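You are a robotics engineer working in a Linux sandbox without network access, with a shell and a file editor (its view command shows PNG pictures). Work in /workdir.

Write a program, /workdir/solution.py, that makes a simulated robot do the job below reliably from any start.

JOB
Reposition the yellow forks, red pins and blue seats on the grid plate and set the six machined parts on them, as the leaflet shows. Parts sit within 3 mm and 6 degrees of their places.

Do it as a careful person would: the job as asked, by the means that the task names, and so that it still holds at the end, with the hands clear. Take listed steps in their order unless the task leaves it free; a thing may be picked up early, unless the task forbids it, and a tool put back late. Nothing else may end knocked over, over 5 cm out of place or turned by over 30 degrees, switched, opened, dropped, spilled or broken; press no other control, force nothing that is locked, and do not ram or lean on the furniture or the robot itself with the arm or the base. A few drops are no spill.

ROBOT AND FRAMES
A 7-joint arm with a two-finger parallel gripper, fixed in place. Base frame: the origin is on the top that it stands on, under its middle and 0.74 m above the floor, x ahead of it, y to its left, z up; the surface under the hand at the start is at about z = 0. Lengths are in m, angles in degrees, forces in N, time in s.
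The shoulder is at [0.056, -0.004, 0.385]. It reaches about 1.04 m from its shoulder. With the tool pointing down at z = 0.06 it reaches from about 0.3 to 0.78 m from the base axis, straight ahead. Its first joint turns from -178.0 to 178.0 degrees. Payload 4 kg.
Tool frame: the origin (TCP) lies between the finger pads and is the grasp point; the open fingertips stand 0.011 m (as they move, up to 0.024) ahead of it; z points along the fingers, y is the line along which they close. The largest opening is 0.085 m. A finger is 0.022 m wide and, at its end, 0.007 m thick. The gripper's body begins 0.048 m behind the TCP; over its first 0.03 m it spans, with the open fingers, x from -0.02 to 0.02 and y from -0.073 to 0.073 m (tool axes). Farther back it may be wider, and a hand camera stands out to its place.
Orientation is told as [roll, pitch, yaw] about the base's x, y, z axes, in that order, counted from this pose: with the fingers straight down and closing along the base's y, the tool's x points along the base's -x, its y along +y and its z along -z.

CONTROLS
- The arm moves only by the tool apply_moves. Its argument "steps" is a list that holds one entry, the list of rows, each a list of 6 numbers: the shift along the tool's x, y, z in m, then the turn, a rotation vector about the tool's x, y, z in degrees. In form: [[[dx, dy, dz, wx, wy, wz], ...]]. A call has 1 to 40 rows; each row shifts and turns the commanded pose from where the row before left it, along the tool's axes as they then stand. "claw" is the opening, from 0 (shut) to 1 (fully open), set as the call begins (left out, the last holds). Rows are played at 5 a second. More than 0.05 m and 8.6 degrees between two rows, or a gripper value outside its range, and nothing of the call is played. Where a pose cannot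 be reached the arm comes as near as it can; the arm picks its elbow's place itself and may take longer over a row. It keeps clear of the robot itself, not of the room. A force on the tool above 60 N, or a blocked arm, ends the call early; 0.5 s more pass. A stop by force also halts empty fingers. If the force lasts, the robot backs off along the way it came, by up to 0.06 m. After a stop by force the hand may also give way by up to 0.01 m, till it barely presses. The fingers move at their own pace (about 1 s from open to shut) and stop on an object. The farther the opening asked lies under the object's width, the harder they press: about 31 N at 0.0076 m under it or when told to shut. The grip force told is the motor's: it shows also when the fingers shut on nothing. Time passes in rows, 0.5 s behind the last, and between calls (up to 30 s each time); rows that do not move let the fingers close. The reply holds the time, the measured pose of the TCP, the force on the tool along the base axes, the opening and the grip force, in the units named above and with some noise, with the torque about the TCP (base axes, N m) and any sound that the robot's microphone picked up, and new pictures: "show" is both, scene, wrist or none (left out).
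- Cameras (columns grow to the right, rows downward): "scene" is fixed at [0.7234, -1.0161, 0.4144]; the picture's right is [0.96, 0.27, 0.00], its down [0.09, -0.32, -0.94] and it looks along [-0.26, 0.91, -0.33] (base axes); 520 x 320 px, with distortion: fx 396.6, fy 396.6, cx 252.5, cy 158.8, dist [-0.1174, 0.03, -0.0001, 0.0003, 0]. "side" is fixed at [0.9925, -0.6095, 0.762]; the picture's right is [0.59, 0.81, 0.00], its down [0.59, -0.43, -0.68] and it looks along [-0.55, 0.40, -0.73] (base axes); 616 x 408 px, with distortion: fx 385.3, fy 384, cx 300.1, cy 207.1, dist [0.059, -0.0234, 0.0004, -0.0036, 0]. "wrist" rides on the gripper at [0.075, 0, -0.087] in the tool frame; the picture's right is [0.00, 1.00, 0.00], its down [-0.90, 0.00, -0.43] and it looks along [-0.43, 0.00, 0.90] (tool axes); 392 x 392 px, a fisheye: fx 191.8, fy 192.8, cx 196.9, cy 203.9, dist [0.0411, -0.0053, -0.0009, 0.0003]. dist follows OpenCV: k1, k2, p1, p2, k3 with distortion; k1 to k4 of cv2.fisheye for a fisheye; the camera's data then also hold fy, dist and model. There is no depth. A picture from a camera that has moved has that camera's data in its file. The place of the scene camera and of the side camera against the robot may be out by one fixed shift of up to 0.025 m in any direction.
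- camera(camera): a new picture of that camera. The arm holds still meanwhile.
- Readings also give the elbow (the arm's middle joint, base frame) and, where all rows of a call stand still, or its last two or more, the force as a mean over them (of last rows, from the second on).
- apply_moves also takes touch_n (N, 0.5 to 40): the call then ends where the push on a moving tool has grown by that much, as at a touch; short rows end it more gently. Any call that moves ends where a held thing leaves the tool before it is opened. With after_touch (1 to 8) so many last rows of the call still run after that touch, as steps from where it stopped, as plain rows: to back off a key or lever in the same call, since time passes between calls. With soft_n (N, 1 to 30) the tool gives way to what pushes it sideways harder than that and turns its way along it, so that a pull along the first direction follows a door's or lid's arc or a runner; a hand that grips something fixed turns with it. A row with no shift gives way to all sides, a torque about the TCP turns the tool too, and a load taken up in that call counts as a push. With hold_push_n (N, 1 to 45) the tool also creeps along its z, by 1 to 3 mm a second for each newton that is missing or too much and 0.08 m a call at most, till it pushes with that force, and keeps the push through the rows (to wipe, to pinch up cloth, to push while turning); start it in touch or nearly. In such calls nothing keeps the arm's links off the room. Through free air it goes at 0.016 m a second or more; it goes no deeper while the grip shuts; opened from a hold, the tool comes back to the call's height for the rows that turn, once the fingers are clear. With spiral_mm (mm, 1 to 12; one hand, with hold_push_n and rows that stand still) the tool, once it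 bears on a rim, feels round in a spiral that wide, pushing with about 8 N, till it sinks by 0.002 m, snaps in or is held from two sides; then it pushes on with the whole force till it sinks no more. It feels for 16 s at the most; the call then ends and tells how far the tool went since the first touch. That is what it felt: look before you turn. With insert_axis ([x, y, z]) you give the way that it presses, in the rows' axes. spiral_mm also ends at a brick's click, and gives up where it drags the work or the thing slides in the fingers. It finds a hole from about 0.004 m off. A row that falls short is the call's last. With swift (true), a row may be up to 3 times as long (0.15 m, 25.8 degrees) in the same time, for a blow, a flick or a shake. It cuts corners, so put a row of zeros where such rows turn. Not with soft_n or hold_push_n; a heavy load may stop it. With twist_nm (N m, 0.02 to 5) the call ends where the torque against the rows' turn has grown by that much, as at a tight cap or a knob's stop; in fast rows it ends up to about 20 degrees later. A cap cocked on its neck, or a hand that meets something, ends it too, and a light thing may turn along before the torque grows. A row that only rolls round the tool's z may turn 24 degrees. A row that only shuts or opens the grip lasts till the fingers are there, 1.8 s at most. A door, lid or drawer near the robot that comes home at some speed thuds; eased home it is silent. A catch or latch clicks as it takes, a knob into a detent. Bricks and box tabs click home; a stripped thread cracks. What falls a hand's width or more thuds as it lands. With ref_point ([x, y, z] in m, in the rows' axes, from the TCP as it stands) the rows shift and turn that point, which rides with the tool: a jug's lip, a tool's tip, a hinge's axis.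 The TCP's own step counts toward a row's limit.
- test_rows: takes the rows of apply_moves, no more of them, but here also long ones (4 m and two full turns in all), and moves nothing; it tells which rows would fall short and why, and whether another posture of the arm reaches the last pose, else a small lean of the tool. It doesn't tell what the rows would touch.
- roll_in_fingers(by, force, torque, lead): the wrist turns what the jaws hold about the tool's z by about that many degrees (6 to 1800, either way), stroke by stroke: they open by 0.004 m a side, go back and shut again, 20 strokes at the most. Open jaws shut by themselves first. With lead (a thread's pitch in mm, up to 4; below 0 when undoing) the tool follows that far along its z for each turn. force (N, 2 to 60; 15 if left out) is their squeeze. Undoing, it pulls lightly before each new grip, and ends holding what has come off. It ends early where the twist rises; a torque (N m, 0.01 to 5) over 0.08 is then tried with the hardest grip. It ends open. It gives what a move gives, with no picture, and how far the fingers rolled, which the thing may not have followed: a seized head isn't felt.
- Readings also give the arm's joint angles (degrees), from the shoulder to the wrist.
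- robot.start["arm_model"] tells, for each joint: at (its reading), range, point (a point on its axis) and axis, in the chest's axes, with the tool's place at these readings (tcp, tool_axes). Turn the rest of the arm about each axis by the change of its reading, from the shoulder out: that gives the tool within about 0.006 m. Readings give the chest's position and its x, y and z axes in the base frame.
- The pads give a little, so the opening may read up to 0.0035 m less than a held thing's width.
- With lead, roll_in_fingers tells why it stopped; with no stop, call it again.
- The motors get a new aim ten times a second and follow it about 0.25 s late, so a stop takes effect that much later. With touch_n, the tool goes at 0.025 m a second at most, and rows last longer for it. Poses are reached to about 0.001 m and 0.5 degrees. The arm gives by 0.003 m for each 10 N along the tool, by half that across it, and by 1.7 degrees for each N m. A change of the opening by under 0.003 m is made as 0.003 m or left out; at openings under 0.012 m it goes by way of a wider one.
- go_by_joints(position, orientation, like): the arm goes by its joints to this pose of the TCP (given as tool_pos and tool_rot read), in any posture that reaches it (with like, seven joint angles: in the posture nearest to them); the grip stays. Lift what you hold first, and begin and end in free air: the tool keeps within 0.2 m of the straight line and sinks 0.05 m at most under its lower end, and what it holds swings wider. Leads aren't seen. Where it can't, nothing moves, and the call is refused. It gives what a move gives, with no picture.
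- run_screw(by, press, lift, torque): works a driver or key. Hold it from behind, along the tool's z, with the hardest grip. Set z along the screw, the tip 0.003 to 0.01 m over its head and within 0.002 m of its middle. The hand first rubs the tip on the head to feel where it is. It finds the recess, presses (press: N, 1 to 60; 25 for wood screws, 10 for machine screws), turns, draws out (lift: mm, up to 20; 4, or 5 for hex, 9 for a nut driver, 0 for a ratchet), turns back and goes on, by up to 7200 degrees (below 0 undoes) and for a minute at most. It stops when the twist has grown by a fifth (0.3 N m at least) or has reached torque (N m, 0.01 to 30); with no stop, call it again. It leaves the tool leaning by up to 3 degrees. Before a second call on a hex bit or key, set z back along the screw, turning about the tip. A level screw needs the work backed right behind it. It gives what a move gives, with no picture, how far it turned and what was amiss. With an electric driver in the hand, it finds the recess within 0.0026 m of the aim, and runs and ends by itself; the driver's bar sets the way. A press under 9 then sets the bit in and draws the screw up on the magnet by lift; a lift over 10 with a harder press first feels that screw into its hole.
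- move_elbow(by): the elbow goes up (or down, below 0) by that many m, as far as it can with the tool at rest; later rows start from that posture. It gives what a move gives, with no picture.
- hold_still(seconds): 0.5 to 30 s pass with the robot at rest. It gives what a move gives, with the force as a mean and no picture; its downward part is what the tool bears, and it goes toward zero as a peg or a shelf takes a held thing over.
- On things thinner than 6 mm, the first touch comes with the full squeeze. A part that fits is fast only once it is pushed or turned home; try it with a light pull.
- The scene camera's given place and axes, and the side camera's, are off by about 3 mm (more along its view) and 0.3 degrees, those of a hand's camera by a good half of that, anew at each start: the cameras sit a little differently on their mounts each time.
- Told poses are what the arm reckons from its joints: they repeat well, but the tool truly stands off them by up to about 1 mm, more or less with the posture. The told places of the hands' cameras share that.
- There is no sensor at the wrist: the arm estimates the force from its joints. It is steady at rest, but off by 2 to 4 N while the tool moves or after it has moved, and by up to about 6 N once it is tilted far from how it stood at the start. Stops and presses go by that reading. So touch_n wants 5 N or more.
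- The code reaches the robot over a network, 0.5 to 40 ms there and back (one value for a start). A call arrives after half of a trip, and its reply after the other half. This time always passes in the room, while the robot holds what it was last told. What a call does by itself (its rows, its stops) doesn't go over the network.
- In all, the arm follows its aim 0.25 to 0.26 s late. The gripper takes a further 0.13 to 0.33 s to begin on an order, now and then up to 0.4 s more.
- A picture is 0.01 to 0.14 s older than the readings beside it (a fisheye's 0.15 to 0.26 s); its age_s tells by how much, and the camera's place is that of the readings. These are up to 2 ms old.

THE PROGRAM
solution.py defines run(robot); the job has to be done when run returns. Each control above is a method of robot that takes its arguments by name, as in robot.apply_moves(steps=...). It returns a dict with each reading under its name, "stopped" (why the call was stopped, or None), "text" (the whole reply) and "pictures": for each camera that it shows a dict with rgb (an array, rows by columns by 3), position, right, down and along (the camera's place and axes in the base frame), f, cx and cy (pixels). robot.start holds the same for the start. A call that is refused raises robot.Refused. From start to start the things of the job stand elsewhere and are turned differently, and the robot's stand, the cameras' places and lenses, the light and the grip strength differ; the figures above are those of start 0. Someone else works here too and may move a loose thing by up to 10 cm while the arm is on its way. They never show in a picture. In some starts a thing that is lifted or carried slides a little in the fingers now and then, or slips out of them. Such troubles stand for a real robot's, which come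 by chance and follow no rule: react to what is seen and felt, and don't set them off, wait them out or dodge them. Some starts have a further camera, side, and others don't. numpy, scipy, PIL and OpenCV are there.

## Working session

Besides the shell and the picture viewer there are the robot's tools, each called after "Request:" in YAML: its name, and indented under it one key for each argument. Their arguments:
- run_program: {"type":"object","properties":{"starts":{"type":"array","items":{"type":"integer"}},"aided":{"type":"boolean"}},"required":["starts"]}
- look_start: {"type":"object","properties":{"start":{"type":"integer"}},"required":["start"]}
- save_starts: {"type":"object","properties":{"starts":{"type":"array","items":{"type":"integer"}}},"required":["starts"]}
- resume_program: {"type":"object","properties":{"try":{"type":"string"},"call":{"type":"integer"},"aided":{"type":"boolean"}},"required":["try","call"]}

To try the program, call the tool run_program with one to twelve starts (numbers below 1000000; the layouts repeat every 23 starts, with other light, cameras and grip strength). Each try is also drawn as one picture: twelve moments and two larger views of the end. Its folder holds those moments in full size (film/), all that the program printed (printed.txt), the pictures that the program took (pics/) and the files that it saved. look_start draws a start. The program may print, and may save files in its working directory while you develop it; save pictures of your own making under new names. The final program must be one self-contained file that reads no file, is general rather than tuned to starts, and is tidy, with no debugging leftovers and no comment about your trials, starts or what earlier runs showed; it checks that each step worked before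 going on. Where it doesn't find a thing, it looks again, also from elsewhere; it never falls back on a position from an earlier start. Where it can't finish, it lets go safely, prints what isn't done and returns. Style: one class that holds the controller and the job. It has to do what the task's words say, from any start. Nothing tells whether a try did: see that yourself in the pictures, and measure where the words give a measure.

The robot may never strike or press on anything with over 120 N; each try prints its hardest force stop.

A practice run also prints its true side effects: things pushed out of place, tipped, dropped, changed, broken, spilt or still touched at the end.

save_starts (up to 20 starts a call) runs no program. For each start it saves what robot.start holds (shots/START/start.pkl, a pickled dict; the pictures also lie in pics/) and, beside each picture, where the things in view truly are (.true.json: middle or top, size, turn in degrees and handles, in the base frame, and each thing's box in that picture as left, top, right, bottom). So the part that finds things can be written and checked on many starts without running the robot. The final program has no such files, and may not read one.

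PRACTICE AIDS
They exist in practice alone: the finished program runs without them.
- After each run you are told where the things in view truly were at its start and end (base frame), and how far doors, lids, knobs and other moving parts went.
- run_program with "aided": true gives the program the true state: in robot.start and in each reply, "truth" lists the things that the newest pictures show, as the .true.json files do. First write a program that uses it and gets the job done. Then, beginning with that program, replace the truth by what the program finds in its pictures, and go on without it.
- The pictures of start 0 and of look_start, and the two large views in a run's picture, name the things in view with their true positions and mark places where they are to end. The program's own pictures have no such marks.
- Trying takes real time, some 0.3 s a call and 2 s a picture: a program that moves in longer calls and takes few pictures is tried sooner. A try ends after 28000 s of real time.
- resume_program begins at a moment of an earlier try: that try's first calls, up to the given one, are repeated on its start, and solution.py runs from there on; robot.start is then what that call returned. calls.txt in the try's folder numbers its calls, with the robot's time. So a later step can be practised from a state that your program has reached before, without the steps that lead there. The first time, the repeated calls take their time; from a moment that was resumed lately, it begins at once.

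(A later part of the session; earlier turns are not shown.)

```bash
cd /workdir && ls && wc -l src/*.py
```

```text
__pycache__
base_ex.py
build.py
cache
cal.py
cal006.npy
dims.py
dl.sh
e1.py
ed.py
fake.py
jl.py
kin0.py
lg.py
lib.py
m2.py
m3.py
m4.py
m5.py
mont.py
o1
o2
odd.sh
ov.py
pics
plates.pkl
pv.py
runs
shots
solution.py
src
start0
sumup.py
sv.py
t1.py
t10.py
t11.py
t12.py
t13.py
t14.py
t15.py
t16.py
t17.py
t18.py
t19.py
t2.py
t20.py
t21.py
t22.py
t23.py
t24.py
t25.py
t26.py
t27.py
t28.py
t29.py
t3.out
t3.py
t30.py
t31.py
t32.py
t33.py
t34.py
t35.py
t36.py
t37.py
t38.py
t39.py
t4.py
t40.py
t41.py
t42.py
t43.py
t44.py
t44h.py
t45.py
t46.py
t47.py
t48.py
t49.py
t5.py
t50.py
t51.py
t52.py
t53.py
t54.py
t55.py
t56.py
t6.py
t7.py
t8.py
t9.py
tidy.py
truth.py
v
vx.py
x_dbg.py
x_drop.py
x_exp.py
x_part.py
x_q.py
x_shaft.py
x_survey.py
    90 src/a_head.py
   136 src/b_shapes.py
    61 src/c_cam.py
   123 src/d_plate.py
   177 src/e_fit.py
   312 src/f_find.py
   189 src/g_arm.py
   276 src/h_plan.py
   384 src/k_ctl.py
   368 src/l_job.py
     4 src/z_run.py
  2120 total
```

```bash
cd /workdir && cat src/k_ctl.py
```

```text
# ---------------------------------------------------------------- the robot

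SETTLE = 4  # rows of rest before a picture, which is older than the readings beside it


class Trouble(Exception):
    """A step that did not come off."""


class FixtureSetter:
    """The controller and the job."""

    def __init__(self, robot):
        self.robot = robot
        self.reading = robot.start
        self.shapes = make_shapes()
        self.mount = np.eye(4)
        self.white = np.ones(3)
        self.plate = None
        self.floor = np.zeros(MAP_SIZE, np.float32)
        self.walls = np.zeros(MAP_SIZE, np.float32)
        self.leaflet = None
        self.things = []
        self.lost = []
        self.held = None
        self.grasp = None
        self.gripped = None
        self.picked = None
        self.camera = carry(inverse(self.tool), robot.start["pictures"]["wrist"]["position"])
        self.bans = []
        self.last = None
        self.studied = np.zeros(3)
        self.steps = [[make_place(*row) for row in step] for step in STEPS]
        self.places = sum(self.steps, [])

    # -- moving

    @property
    def tool(self):
        R = Rotation.from_euler("xyz", self.reading["tool_rot"], degrees=True).as_matrix() @ DOWN
        return pose(R, self.reading["tool_pos"])

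    @property
    def opening(self):
        return self.reading["gripper_width"]

    @property
    def joints(self):
        return np.array(self.reading["joint angles"], float)

    def note(self, reading):
        """Keeps a reading, and notices when the held thing slips."""
        before, self.reading = self.opening, reading
        if self.held is not None and (before - self.opening > 4 * MM or "left the tool" in str(reading["stopped"])):
            raise Trouble(f"the {self.held.kind} slipped")

    def glide(self, goals, step=0.04, rest=0, **options):
        """Moves straight through the poses.  Tells whether it got to the end unstopped."""
        rows, T = [], self.tool
        for goal in goals:
            shift, spin = goal[:3, 3] - T[:3, 3], rotation_vector(T[:3, :3].T @ goal[:3, :3])
            count = int(max(np.linalg.norm(shift) / step, np.degrees(np.linalg.norm(spin)) / 8)) + 1
            for k in range(count):
                R = T[:3, :3] @ Rotation.from_rotvec(spin * k / count).as_matrix()
                rows.append(np.r_[R.T @ shift / count, np.degrees(spin) / count].tolist())
            T = goal
        rows += [[0.0] * 6] * rest
        for k in range(0, len(rows), 40):
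            self.note(self.robot.apply_moves(steps=[rows[k:k + 40]], **options))
            if self.reading["stopped"]:
                return False
        return True

    def open_to(self, width):
        self.glide([], rest=1, claw=float(np.clip(width / MAX_OPENING, 0, 1)))

    def room(self, without=(), extra=()):
        solids = [carry(t.T, t.shape.solid) for t in self.things if t is not self.held
                  and not any(t is other for other in without)]
        return make_room(self.floor, self.walls, solids + list(extra))

    def load_points(self):
        """Points on the hand and on what it holds, in the tool frame."""
        points = hand_points(self.opening)[::2]
        return points if self.held is None else np.r_[points, carry(self.grasp, self.held.shape.skin)]

    def posture(self):
        """The present posture, as it would be with the elbow straight up."""
        both = postures(self.tool)[0][0]
        return both[np.argmin(abs(both - self.joints).sum(1))]

    def go_by_joints(self, q):
        T = forward(q)[0]
        angles = Rotation.from_matrix(T[:3, :3] @ DOWN).as_euler("xyz", degrees=True)
        self.note(self.robot.go_by_joints(position=T[:3, 3].tolist(), orientation=angles.tolist(), like=q.tolist()))
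        if self.reading["stopped"]:
            self.glide([shifted(self.tool, 0.05 * Z)], step=0.02)
            raise Trouble("the arm was stopped on its way")

    def swing(self, qa, qb, splits=3):
        """Goes by the joints from one posture to another, in parts that keep near a straight line."""
        path = forward(np.linspace(qa, qb, 21))[0][:, :3, 3]
        direct = np.linalg.norm(path - np.linspace(path[0], path[-1], 21), axis=1).max() < 0.15
        if not splits or direct and path[:, 2].min() > min(path[0, 2], path[-1, 2]) - 0.035:
            try:
                return self.go_by_joints(qb)
            except self.robot.Refused:
                if not splits:
                    raise Trouble("the arm refused a move") from None
        self.swing(qa, (qa + qb) / 2, splits - 1)
        self.swing((qa + qb) / 2, qb, splits - 1)

    def retreat(self):
        """Gets the arm out of a tight spot: up, and round toward the plate."""
        here, room, points = self.tool, self.room(), self.load_points()
        swing = np.clip(wrap(heading(self.plate[:3, 3]) - heading(here[:3, 3])), -20, 20)
        out = unit(here[:3, 3] * [1, 1, 0]) * np.clip(0.55 - np.hypot(*here[:2, 3]), -0.08, 0.08)
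        share = np.linspace(0, 1, 9)
        for rise in (0.02, 0.06, 0.12, 0.2, 0.3):
            path = pose(turn(Z, swing * share)) @ shifted(here, rise * Z + share[:, None] * out)
            if crowding(room, carry(path, points)).max() < 2:
                self.glide(path[::4], step=0.02)
                return

    def route_from_above(self, top, ends, **options):
        """Rises to a pose, or farther, till there is a way by the joints from wherever the arm has put its elbow."""
        room, points = self.room(), self.load_points()
        for rise in (0.004, 0.04, 0.09, None, None):
            if rise is None:
                self.retreat()
            else:
                self.glide([shifted(top, rise * Z)], **options)
            if stops := find_route(room, points, [(0, self.joints)], ends):
                return stops
        raise Trouble("no clear way for the arm")

    def travel(self, goal, **options):
        """Rises, goes over to above the goal and comes down to it."""
        room, points, now = self.room(), self.load_points(), self.posture()
        starts = [(cost, q) for cost, q, _ in ways_off(self.tool, room, points) if abs(q - now).max() < 100]
        ends = [(cost, q) for cost, q, sure in ways_off(goal, room, points) if sure]
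        if not ends:
            raise Trouble("no clear way for the arm")
        stops = np.array(find_route(room, points, starts, ends) or [self.joints])
        # In rows the arm swings its elbow out as it likes, so only short and simple ways are gone in rows.
        rolled = abs(np.diff([self.joints, *stops], axis=0))[:, ::2].sum(0).max()
        if len(stops) == 2 and rolled < 28 and abs(stops[:, 5]).min() > 14:
            between = np.linspace(*stops, 2 + int(abs(stops[1] - stops[0]).max() / 12))
            self.glide([*forward(between)[0], goal], rest=SETTLE, **options)
        else:
            stops = self.route_from_above(forward(stops[0])[0] if len(stops) > 1 else self.tool, ends, **options)
            for a, b in zip(stops, stops[1:]):
                self.swing(a, b)
            self.glide([goal], rest=SETTLE)
        if not self.is_at(goal, 8 * MM, 3):
            raise Trouble("the arm did not get where it should")

    def is_at(self, goal, distance, degrees):
        return np.linalg.norm((goal - self.tool)[:3, 3]) < distance and twist(goal, self.tool) < degrees

    # -- looking

    def picture(self):
        shot = self.robot.camera(camera="wrist")["pictures"]["wrist"]
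        view = make_view(shot, self.mount, self.tool, self.opening)
        classify(view, self.white)
        if self.leaflet is not None:
            weigh(view, self.plate, self.leaflet)
        return view

    def squared(self, view):
        """The view, moved so that the plate's holes in it lie where they belong."""
        view.T = self.plate @ inverse(plate_as_seen(view, self.plate)) @ view.T
        return view

    def look_at(self, target, distance, side=None, unlike=()):
        """Takes a picture of a point, from as straight above as is handy.

        side is the heading that the camera should have; unlike are views that
        this one should differ from.
        """
        eyes = target - SLANTS[:, :, 2] * distance
        R = SLANTS @ turn(Y, 8)
        goals = pose(R, eyes - R @ self.camera)
        q, strain = postures(goals)
        room = self.room()
        cost = strain + abs(q - self.posture()).max(2) / 90 + arm_crowding(room, q) / 2
        cost = cost.min(1) + (angle_between(SLANTS[:, :, 2], -Z) / 25) ** 2
        if side is not None:
            cost += (wrap(heading(R[:, :, 0]) - side) / 50) ** 2
        for view in unlike:
            cost += 6 * np.clip(1 - angle_between(view.T[:3, 3] - target, eyes - target) / 30, 0, 1)
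        sight = np.linspace(eyes, target + 0.05 * Z, 30, axis=1)
        cost += 5 * ((room.tops[map_cells(sight)] > sight[..., 2]) | (stand_distance(sight) <= 0)).any(1)
        points = self.load_points()
        usable = [k for k in np.argsort(cost)[:150] if np.isfinite(cost[k])]
        at = carry(goals[usable], points)
        clear = (room.transit[map_cells(at)] < at[..., 2]).all(1) & (stand_distance(at).min(1, initial=1) > 0.02)
        for k in np.array(usable, int)[clear][:3]:
            try:
                self.travel(goals[k])
                return self.picture()
            except Trouble:
                continue
        return None

    def find_the_plate(self):
        """Finds the plate and, from it, where the bench ends."""
        pictures = self.robot.start["pictures"]
        plates = (find_plate(make_view(pictures[name])) for name in ("wrist", "side", "scene") if name in pictures)
        self.plate = next((T for T in plates if T is not None), None)
        self.walls[:] = 0.23
        for way, side in itertools.product((0, 25, -25), (90, 0)):
            if self.plate is None:
                view = self.look_at(turn(Z, way) @ [0.5, 0, 0], 0.48, side)
                self.plate = view and find_plate(view)
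        if self.plate is None:
            raise Trouble("the plate was not found")
        self.set_plate(self.plate)
        local = carry(inverse(self.plate), map_grid().reshape(-1, 3)).reshape(*MAP_SIZE, 3)
        behind = local[..., 1] - PLATE_HALF[1]
        self.walls = np.select([behind > 0.27, behind > 0.05], [1.0, np.minimum(0.09 + 2 * (behind - 0.05), 0.28)],
                               0.09).astype(np.float32)

    def set_plate(self, plate):
        self.plate = plate
        local = (map_grid() - plate[:3, 3]) @ plate[:3, :3]
        self.floor = (np.all(abs(local[..., :2]) < PLATE_HALF, -1) * PLATE_TOP).astype(np.float32)

    def survey(self):
        """Pictures the whole bench from above."""
        spots = [(0, 0.03, 0), (0.33, 0.08, -90), (0.33, -0.2, -90), (0, -0.22, -90), (-0.33, -0.2, 90),
                 (-0.33, 0.08, 90), (0, 0.05, 180)]
        views = []
        for x, y, side in spots:
            target = carry(self.plate, [x, y, -PLATE_TOP])
            while stand_distance(target + 0.08 * Z) < 0.06:
                target[:2] += unit(target[:2] - PLATFORM.mean(0)[:2]) * 0.01
            views.append(self.look_at(target, 0.33, heading(self.plate[:3, 0]) + side))
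        return [view for view in views if view is not None]

    def take_stock(self):
        """Measures the plate, the camera, the leaflet and every thing on the bench."""
        self.find_the_plate()
        views = self.survey()
        plate = next((T for T in map(find_plate, views) if T is not None), self.plate)
        plate, self.mount = calibrate(views, plate)
        self.set_plate(plate)
        self.white = white_balance(views, plate)
        for view in views:
            view.T = view.told @ self.mount
            classify(view, self.white)
        self.leaflet = find_leaflet(views, plate)
        if self.leaflet is None:
            raise Trouble("the leaflet was not found")
        self.walls = wall_heights(map_grid(), plate, self.leaflet)
        for view in views:
            weigh(view, plate, self.leaflet)
        self.discover(views, plate[:3, 3], 0.62)

    def missing(self):
        return [kind for kind, count in COUNTS.items() for _ in range(count - sum(t.kind == kind for t in self.things))]

    def recall(self, hopes, views, least):
        """Adds to the known things those missing ones that the views show where they are hoped to be."""
        for thing in hopes:
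            near = self.clear_views(thing, views) if thing.kind in self.missing() else []
            if len(near) > 1:
                fit, second = sorted((self.refit(thing, [view]) for view in near), key=lambda fit: -fit.quality)[:2]
                agreed = second.quality > 0.8 * least and mean_shift(fit.shape, fit.T, second.T) < 4 * MM
                if agreed and fit.quality > least + 0.2 * (not self.is_placed(fit)) and self.has_room(fit):
                    self.things.append(fit)

    def discover(self, views, middle, reach):
        """Adds to the known things those missing ones that the views show near a point."""
        self.recall(self.lost[::-1], views, 0.42)
        borne = [hole for p in self.places if p.kind not in PEGGED and self.filled(p) for hole in p.holes]
        for place in self.places:
            if place.kind in self.missing() and set(place.holes) & set(borne) and not self.filled(place):
                self.things.append(self.as_placed(place))
        self.things += recognise(self.shapes, self.missing(), self.things, views, self.plate, self.leaflet,
                                 middle, reach)

    def has_room(self, fit, instead=None):
        """Whether a thing can be where a fit puts it, for all the other things."""
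        return not any(overlap(fit.shape, fit.T, t) for t in self.things
                       if t is not instead and (t.kind == fit.kind or not self.is_placed(t)))

    def clear_views(self, thing, views):
        """Those of the views that show the thing from near by, with little in front of it."""
        points, others, clear = carry(thing.T, thing.shape.inner), self.neighbours(thing), []
        points = points[points[:, 2] >= np.percentile(points[:, 2], 35)]
        for view in best_views(views, points.mean(0)):
            eye = view.T[:3, 3]
            covered = np.any([~in_sight(view, points)] + [hidden(*other, points, eye) for other in others], 0)
            if np.linalg.norm(eye - points.mean(0)) < 0.36 and covered.mean() < 0.25 \
                    and visible_edges(thing.shape, thing.T, view, others)[2].sum() > 20:
                clear.append(view)
        return clear

    def review(self, views):
        """Forgets the things that the views show to be gone from where they were, and lists them."""
        seen = [(thing, self.clear_views(thing, views)) for thing in self.things if thing is not self.held]
        gone = [thing for thing, near in seen if near and self.refit(thing, near, 4).quality < 0.2]
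        for thing in gone:
            self.forget(thing)
        return gone

    def forget(self, thing):
        self.things = [t for t in self.things if t is not thing]
        self.lost.append(thing)

    def search(self, spot, views=()):
        """Looks for missing things round a spot from several sides, then over the whole bench."""
        views = list(views)
        self.walls, walls = np.maximum(self.walls, 0.08), self.walls
        try:
            for distance in (0.24, 0.24, 0.32, 0.32):
                view = self.look_at(spot * [1, 1, 0] + PLATE_TOP * Z, distance, unlike=views)
                views += [] if view is None else [self.squared(view)]
                if len(views) > 1:
                    self.review(views)
                    self.discover(views, spot, distance * 0.8)
                if not self.missing():
                    return
            overview = self.survey()
            self.review(overview)
            self.discover(overview, self.plate[:3, 3], 0.62)
            self.recall([self.as_placed(place) for place in self.places], views + overview, 0.3)
        finally:
            self.walls = walls

    def comb_bench(self, kind):
        """Searches one part of the bench after another.  Tells whether a thing of the kind turned up."""
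        before = self.missing().count(kind)
        parts = (0, 0), (0.38, 0.1), (0.35, -0.2), (0, -0.25), (-0.35, -0.2), (-0.38, 0.1), (0.12, 0.05), (-0.12, 0.05)
        for x, y in parts:
            self.search(carry(self.plate, [x, y, 0]))
            if self.missing().count(kind) < before:
                return True
        return False

    def find_anew(self, thing, views=()):
        self.forget(thing)
        self.search(carry(thing.T, thing.shape.middle), views)

    def as_placed(self, place):
        return make_thing(place.kind, self.shapes[place.kind], self.plate @ place.on_plate)

    def neighbours(self, thing):
        return [(t.shape, t.T) for t in self.things if t is not thing and t is not self.held
                and np.linalg.norm((t.T - thing.T)[:3, 3]) < 0.12]

    def refit(self, thing, views, reach=6, anew=False):
        """The thing as the views show it near where it was, or right on its place if that suits them as well.

        With anew, all the other ways in which it could lie there are tried too.
        """
        kind, shape, others = thing.kind, thing.shape, self.neighbours(thing)
        best = fitted_either_way(kind, shape, thing.T, views, reach, others, thing.lead)
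        if anew:
            rivals = candidates(kind, shape, views, carry(thing.T, shape.middle) * [1, 1, 0], self.plate, others)
            best = max([best] + [fit for fit in rivals if fit.merit > best.merit + 0.08 and self.has_room(fit, thing)],
                       key=lambda fit: fit.merit)
        for place in self.places:
            if self.sits(thing, place, 3) or self.sits(best, place, 3):
                goals = self.plate @ place.on_plate @ symmetries(kind)
                goal = goals[np.argmin(twist(goals, thing.T))]
                loose = (1, 1, 0.02, 15 if kind == "shaft" else 0.02, 0.02, 1)
                T, quality = fit_pose(shape, goal, views, loose, self.plate[:3, :3], 4, others=others)
                seated = make_thing(kind, shape, T, quality)
                if quality > best.quality - 0.15 and self.sits(seated, place, 1.5):
                    seated.T = T if kind == "shaft" else goal
                    return seated
        return best

    def confirm(self, thing, view):
        """Measures the thing anew in a close view.  If it isn't there, it is searched for."""
        fit = self.refit(thing, [view], anew=not self.is_placed(thing))
        if fit.quality > (0.33 if mean_shift(thing.shape, thing.T, fit.T) < 3.5 * MM or self.is_placed(fit) else 0.48):
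            thing.T, thing.lead = fit.T, fit.lead
            return True
        self.find_anew(thing, [view])
        return False
```

```bash
cd /workdir && cat src/l_job.py src/z_run.py
```

```text
    # -- planning

    def sits(self, thing, place, slack=1.0):
        """Whether the thing is on the place."""
        if thing.kind != place.kind:
            return False
        goals = self.plate @ place.on_plate @ symmetries(thing.kind)
        off = carry(goals, thing.shape.middle) - carry(thing.T, thing.shape.middle)
        if thing.kind in (*ROUND, "shaft"):
            axis = 0 if thing.kind == "shaft" else 2
            turned = angle_between(goals[:, :3, axis], thing.T[:3, axis])
        else:
            turned = twist(goals, thing.T)
        return bool(np.any((np.linalg.norm(off, axis=1) < 2.4 * MM * slack) & (turned < 4.5 * slack)))

    def is_placed(self, thing):
        return any(self.sits(thing, place) for place in self.places)

    def has_rolled(self, thing):
        """Whether the thing is the shaft, in its forks, with no flat lying level."""
        return thing.kind == "shaft" and self.is_placed(thing) and \
            angle_between(up_in("shaft", 0, 0), thing.T[2, :3]).min() > 5.3

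    def filled(self, place):
        return any(self.sits(thing, place) for thing in self.things)

    def stations(self, thing, places, room, without=()):
        """The stations at those of the places that no stray thing covers."""
        strays = [carry(t.T, t.shape.skin) for t in self.things
                  if not any(t is other for other in (thing, *without)) and not self.is_placed(t)]
        strays = np.concatenate(strays or [np.full((1, 3), 9.0)]) @ [1, 1j, 0]
        stations = []
        for place in places:
            T = place.T if place.on_plate is None else self.plate @ place.on_plate
            near = strays[abs(strays - T[:2, 3] @ [1, 1j]) < 0.1]
            if abs(near[:, None] - carry(T, thing.shape.skin) @ [1, 1j, 0]).min(initial=1) > 4 * MM:
                stations.append(make_station(thing, T, room, self.bans))
                stations[-1].place = place
        return stations

    def stopovers(self, thing, room, keep_off=()):
        """Free holes and places on the bench where the thing can be left for a while."""
        holes = []
        for place in hole_places(thing.kind):
            at = carry(self.plate @ place.on_plate, thing.shape.skin)
            if room.transit[map_cells(at)].max() < PLATE_TOP + MARGINS[3] + MM:
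                holes.append((abs(np.linalg.norm(at.mean(0)[:2]) - 0.48), place, at.mean(0)))
        holes = [place for _, place, at in sorted(holes, key=lambda h: h[0])
                 if all(np.linalg.norm(at - point) > 0.11 for point in keep_off)]
        ways = [way for lie, way in zip(LYING[thing.kind], thing.shape.ways) if lie in STABLE[thing.kind]]
        bench = [Record(on_plate=None, T=shifted(T, spot)) for spot in free_spots(room, self.plate, 3, keep_off)
                 for way in ways for T in way.T[::3]]
        return holes[:30 if thing.kind == "fork" else 6] + bench

    def plan(self, thing, places, regrip=2 * REGRIP_COST, without=()):
        """The cost and the first move of the best way for a thing to one of the places.

        Stopovers are considered if the direct way costs more than regrip.
        """
        room = self.room([thing, *without])
        start = make_station(thing, thing.T, room, self.bans, self.tool)
        ends = self.stations(thing, places, room, without)
        way = cheapest_way(thing, start, [], ends)
        if way[0] > regrip and ends and np.isfinite(start.best).any():
            stops = self.stations(thing, self.stopovers(thing, room), room, without)
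            way = min(way, cheapest_way(thing, start, stops, ends), key=lambda w: w[0])
        return way

    def plan_with_grasp(self, move):
        """A move that suits the way in which the held thing now sits, or None."""
        hold = inverse(self.grasp)[None]
        grips = Record(hold=hold, heads=hold, width=np.array([move.width]), cost=np.zeros(1), family=np.zeros(1, int))
        thing = Record(kind=self.held.kind, shape=Record(**{**vars(self.held.shape), "grips": grips}))
        room = self.room()
        for places in ([move.place], self.stopovers(thing, room)):
            ends = self.stations(thing, places, room, [self.held])
            new = cheapest_way(thing, in_the_hand(self.tool @ self.grasp), [], ends)[1]
            if new is not None:
                return new
        return None

    def blockers(self, thing, places):
        """Stray things without which there would be a way for the thing."""
        points = [carry(thing.T, thing.shape.middle)] + [(self.plate @ place.on_plate)[:3, 3] for place in places]
        gaps = [(min(np.linalg.norm(carry(t.T, t.shape.skin) - point, axis=1).min() for point in points), t)
                for t in self.things if t is not thing and not self.is_placed(t)]
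        near = [t for gap, t in sorted(gaps, key=lambda g: g[0]) if gap < 0.17]
        if not near or self.plan(thing, places, without=near)[1] is None:
            return []
        for other in near[::-1]:
            fewer = [t for t in near if t is not other]
            if self.plan(thing, places, without=fewer)[1] is not None:
                near = fewer
        return near

    # -- handling

    def hover(self, thing, move):
        """Goes to just short of a grip and looks.  Tells whether the thing and its neighbours are still there."""
        try:
            self.travel(move.pick @ pose(p=-BACK_OFF * Z), claw=move.opening / MAX_OPENING)
        except Trouble:
            self.bans.append(move.pick)
            raise
        view = self.picture()
        if not self.confirm(thing, view):
            return False
        gone = self.review([view])
        if gone:
            self.search(carry(gone[0].T, gone[0].shape.middle), [view])
        return not gone

    def pick(self, thing, move):
        """Grips the thing from the pose over it and lifts it clear."""
        near = move.pick @ pose(p=-14 * MM * Z)
        self.glide([move.pick @ pose(p=-BACK_OFF * Z), near], step=0.012, claw=move.opening / MAX_OPENING)
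        self.glide([move.pick], step=0.005, touch_n=10)
        tool = self.tool
        if self.is_at(move.pick, 3.5 * MM, 3):
            self.open_to(0)
        if not -4.5 * MM < self.opening - move.width < 3 * MM:
            self.bans.append(move.pick)
            self.withdraw(move.opening)
            self.find_anew(thing)
            raise Trouble(f"the grip on the {thing.kind} failed")
        off = carry(inverse(move.pick), tool[:3, 3]) * [1, 0, 1]
        self.held, self.picked = thing, tool
        self.grasp = self.gripped = inverse(move.hold @ pose(p=off))
        self.glide([shifted(self.tool, 18 * MM * Z)], step=0.01)
        rise = np.concatenate([carry(shifted(self.tool, h * Z), self.load_points()) for h in (0.02, 0.04, 0.06, 0.09)])
        if stand_distance(rise).min() < 6 * MM:
            self.glide([self.tool @ pose(p=-BACK_OFF * Z)], step=0.015)

    def withdraw(self, opening):
        """Opens the fingers and draws them back."""
        if self.held is not None:
            self.held.T, self.held = self.tool @ self.grasp, None
        self.open_to(opening)
        self.glide([self.tool @ pose(p=-BACK_OFF * Z)], step=0.02, rest=SETTLE)

    def measure_grasp(self, view, trust):
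        """Sees how the thing sits in the fingers.

        It counts as sitting as it was gripped unless the picture says otherwise;
        the more trust there is, the plainer the picture has to show a turn.
        """
        shape, axes, pivot = self.held.shape, self.tool[:3, :3], self.tool @ pose(p=10 * MM * Z)
        gripped, last, turned = self.tool @ self.gripped, self.tool @ self.grasp, axes @ self.picked[:3, :3].T
        downs = [-Z] + [-turned[:, 2]] * bool(turned[2, 2] < 0.8)
        slides = [0 * Z] + [far * MM * down for far in (5, 10, 16) for down in downs]
        starts = [shifted(pivot @ pose(turn(Y, angle)) @ inverse(pivot) @ last, slide)
                  for angle in (0, -12, 12, -25, 25) for slide in slides]
        fits = [fit_pose(shape, gripped, [view], (1.5, 1.5, 0.6, 0.7, 0.7, 1), turned, 4)]
        fits += [fit_pose(shape, start, [view], (4, 0.7, 4, 2, 6, 2), axes, 6) for start in starts]
        trust *= soft(fits[0][1], 0.3, 0.2)
        ends = [ends_agree(shape, T, [view]) if self.held.kind in ROUND else 0 for T, _ in fits]
        merits = [quality + ends[k] / 3 - trust * min(twist(T, gripped) / 55, 0.3) - 0.1 * (k > 0)
                  for k, (T, quality) in enumerate(fits)]
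        T, quality = fits[np.argmax(merits)]
        if quality > 0.3:
            self.grasp = inverse(self.tool) @ T

    def aim(self, move, plate):
        """The tool's pose that sets the held thing on its place."""
        goal = plate @ inverse(self.plate) @ move.goal
        if self.held.kind in (*ROUND, "shaft"):
            axis, play = (X, 0.1) if self.held.kind == "shaft" else (Z, 20)
            spins = pose(turn(axis, np.arange(-play, play, 0.25)))
            goal = goal @ spins[np.argmin(twist(goal @ spins, self.tool @ self.grasp))]
        return goal @ inverse(self.grasp)

    def push_home(self, home, depth):
        """Slides the held thing down onto its place.  Tells whether it got there."""
        press = MM if self.held.kind == "shaft" else 3.5 * MM
        self.glide([shifted(home, (depth + 3 * MM) * Z)], step=0.01)
        self.glide([shifted(home, (depth - 2 * MM) * Z), shifted(home, -press * Z)], step=0.003, touch_n=15)
        if self.tool[2, 3] - home[2, 3] > 3 * MM:
            self.note(self.robot.apply_moves(steps=[[[0.0] * 6] * 5], hold_push_n=10, spiral_mm=4,
                                             insert_axis=(-self.tool[2, :3]).tolist()))
        return self.tool[2, 3] - home[2, 3] < 3 * MM

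    def lower(self, goal):
        """Takes the held thing to the bench, feels for it and lets go."""
        self.travel(shifted(goal, 0.015 * Z))
        self.glide([shifted(goal, -0.035 * Z)], step=0.004, touch_n=10)
        self.grasp = inverse(self.tool) @ shifted(self.tool @ self.grasp, (goal - self.tool)[2, 3] * Z)
        self.glide([shifted(self.tool, MM * Z)])
        self.withdraw(self.opening + ROOM_TO_OPEN)

    def put(self, move):
        """Carries the held thing to its place, sets it there and lets go."""
        planned, home, trust = self.grasp, move.goal @ inverse(self.grasp), 1.0
        for _ in range(7):
            if move.place.on_plate is None:
                return self.lower(home)
            over = (move.place.depth + 19 * MM) * Z
            if self.is_at(shifted(home, over), 0.04, 25):
                rise = max(0, home[2, 3] + over[2] - self.tool[2, 3])
                self.glide([shifted(self.tool, rise * Z), shifted(home, over)], step=0.01, rest=SETTLE)
            else:
                self.travel(shifted(home, over))
            view = self.picture()
            self.measure_grasp(view, trust)
            middle = self.held.shape.middle
            slid = np.linalg.norm(carry(planned, middle) - carry(self.grasp, middle))
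            if slid > 4 * MM or twist(planned, self.grasp) > 8:
                planned, move = self.grasp, self.plan_with_grasp(move)
                if move is None:
                    break
                home = move.goal @ inverse(self.grasp)
                continue
            home = self.aim(move, plate_as_seen(view, self.plate))
            if self.is_at(shifted(home, over), 5 * MM, 5):
                if self.push_home(home, move.place.depth):
                    self.glide([shifted(self.tool, MM * Z)])
                    return self.withdraw(move.width + ROOM_TO_OPEN)
                trust /= 3
        raise Trouble(f"the {self.held.kind} did not go onto its place")

    def set_down(self):
        """Lowers the held thing onto a free spot of the bench; it may hang lower in the fingers than it was gripped."""
        self.grasp = inverse(self.tool) @ shifted(self.tool @ self.grasp, -0.02 * Z)
        for spot in free_spots(self.room(), self.plate, 3):
            for R in (self.tool[:3, :3], turn(Z, heading(spot) - heading(self.tool[:3, 3])) @ self.tool[:3, :3],
                      turn(Z, heading(spot) + 90) @ DOWN):
                at = self.load_points() @ R.T
                goal = pose(R, spot - at[np.argmin(at[:, 2])])
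                if np.isfinite(postures(goal)[1]).any():
                    return self.lower(goal)
        raise Trouble("no free spot was found on the bench")

    def recover(self):
        """After a mishap: empties the hand, and finds what it held."""
        thing, self.reading = self.held, self.robot.hold_still(seconds=1.0)
        if self.opening > 2.5 * MM:
            self.glide([shifted(self.tool, 0.03 * Z)], step=0.015)
            self.set_down()
            self.confirm(thing, self.picture())
        else:
            self.held, spot = None, self.tool[:3, 3]
            self.forget(thing)
            above = shifted(self.tool, max(0.03, 0.13 - spot[2]) * Z)
            if not self.glide([above], step=0.02):
                self.glide([above], step=0.02)
            self.open_to(MAX_OPENING)
            self.search(spot)

    def drag(self, thing):
        """Draws a thing that can't be gripped toward more room, with the fingertips on its back."""
        tool, by = plan_drag(thing, self.room([thing]), self.plate)
        if tool is None:
            raise Trouble(f"no grip was found for the {thing.kind}")
        self.open_to(0)
        self.travel(shifted(tool, 0.015 * Z))
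        self.glide([shifted(tool, -4 * MM * Z)], step=0.003, touch_n=6)
        self.glide([shifted(self.tool, by)], step=0.004, hold_push_n=6, insert_axis=(-self.tool[2, :3]).tolist())
        self.glide([shifted(self.tool, 0.05 * Z)], step=0.02)
        self.open_to(MAX_OPENING)

    # -- the job

    def bring(self, thing, places, repeats=3):
        """Makes the first move of the thing's way to one of the places.  Tells whether there is a way."""
        if thing.lead < 0.3 and (view := self.look_at(carry(thing.T, thing.shape.middle), 0.17)):
            if not self.confirm(thing, view):
                return True
        for looks in range(5):
            move = self.plan(thing, places, REGRIP_COST * (2 if thing is not self.last else 5))[1]
            if move is None:
                return False
            if not (looks and self.is_at(move.pick @ pose(p=-BACK_OFF * Z), 15 * MM, 16)):
                planned = thing.T
                if not self.hover(thing, move):
                    break
                if looks < 2 or mean_shift(thing.shape, planned, thing.T) > 2.5 * MM:
                    continue
            self.pick(thing, move)
            self.bans.append(move.goal @ move.hold)
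            self.put(move)
            self.bans, self.last = [], thing
            if self.confirm(thing, self.squared(self.picture())) and self.has_rolled(thing) and repeats:
                self.bring(thing, places, repeats - 1)
            break
        return True

    def make_way(self, thing, places):
        """Where no grip suits: looks more closely; after that, moves what is in the way or drags the thing free."""
        middle = carry(thing.T, thing.shape.middle)
        if np.linalg.norm(self.studied - middle) < 8 * MM:
            busy = [middle] + [(self.plate @ place.on_plate)[:3, 3] for place in self.places]
            blockers = self.blockers(thing, places)
            if any(self.bring(other, self.stopovers(other, self.room([other]), busy)) for other in blockers):
                return
            thing = (blockers + [thing])[0]
            self.drag(thing)
        self.studied, self.bans = middle, []
        self.find_anew(thing)

    def advance(self, spare, places):
        """Does the next thing toward getting one of the spare things onto one of the places."""
        costs = np.array([self.plan(thing, places, np.inf)[0] for thing in spare])
        # Awkward things go first, while the plate is still empty round their places.
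        order = np.argsort(np.where(costs < 2 * REGRIP_COST, -costs, -np.inf))
        order = sorted(order, key=lambda k: spare[k] is not self.last)
        if not any(self.bring(spare[k], places) for k in order):
            self.make_way(spare[order[0]], places)

    def open_places(self):
        """The unfilled places of the first step that isn't done."""
        unfilled = ([p for p in step if not self.filled(p)] for step in self.steps)
        return next((places for places in unfilled if places), [])

    def fill_places(self):
        """Works through the steps in their order; a mishap is put right before going on."""
        tries = collections.Counter()
        while places := self.open_places():
            kind = places[0].kind
            tries[kind, len(places)] += 1
            if tries[kind, len(places)] > 24:
                raise Trouble(f"the {kind} would not go on")
            spare = [t for t in self.things if t.kind == kind and not self.is_placed(t)]
            try:
                if self.held:
                    self.recover()
                elif spare:
                    self.advance(spare, places)
                elif not self.comb_bench(kind):
                    break
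            except (Trouble, self.robot.Refused) as trouble:
                print(f"Trying again: {trouble}.")
        if places:
            raise Trouble(f"a {places[0].kind} is nowhere to be seen")

    def inspect(self):
        """Looks once more at the machined parts; each can only lie right if what bears it does."""
        views = [self.look_at(carry(self.plate, [x, y, 0.02]), 0.22) for x, y in ((-0.09, -0.01), (0.12, 0.05))]
        views = [self.squared(view) for view in views if view is not None]
        for thing in [t for t in self.things if t.kind not in PEGGED]:
            middle = carry(thing.T, thing.shape.middle)
            near = self.clear_views(thing, views)
            if not near or not self.is_placed(fit := self.refit(thing, near[:1])) or fit.quality < 0.45:
                view = self.look_at(middle, 0.17, unlike=near)
                if view is not None:
                    self.confirm(thing, self.squared(view))

    def leave(self):
        """Lets go of whatever is in the hand and lifts the hand clear."""
        for _ in range(3):
            try:
                if self.held:
                    self.recover()
                return self.glide([shifted(self.tool, max(0, 0.2 - self.tool[2, 3]) * Z)], claw=1.0)
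            except (Trouble, self.robot.Refused) as trouble:
                print(f"While letting go: {trouble}.")

    def do_job(self):
        try:
            self.take_stock()
            for _ in range(3):
                self.fill_places()
                self.inspect()
                if not self.open_places():
                    break
        except Exception as trouble:
            print(f"Stopping: {trouble}.")
        self.leave()
        undone = [f"{p.kind} at {'-'.join(p.holes)}" for p in self.places if not self.filled(p)]
        print(f"Not done: {', '.join(undone)}." if undone else "All is in place.")


def run(robot):
    FixtureSetter(robot).do_job()
```

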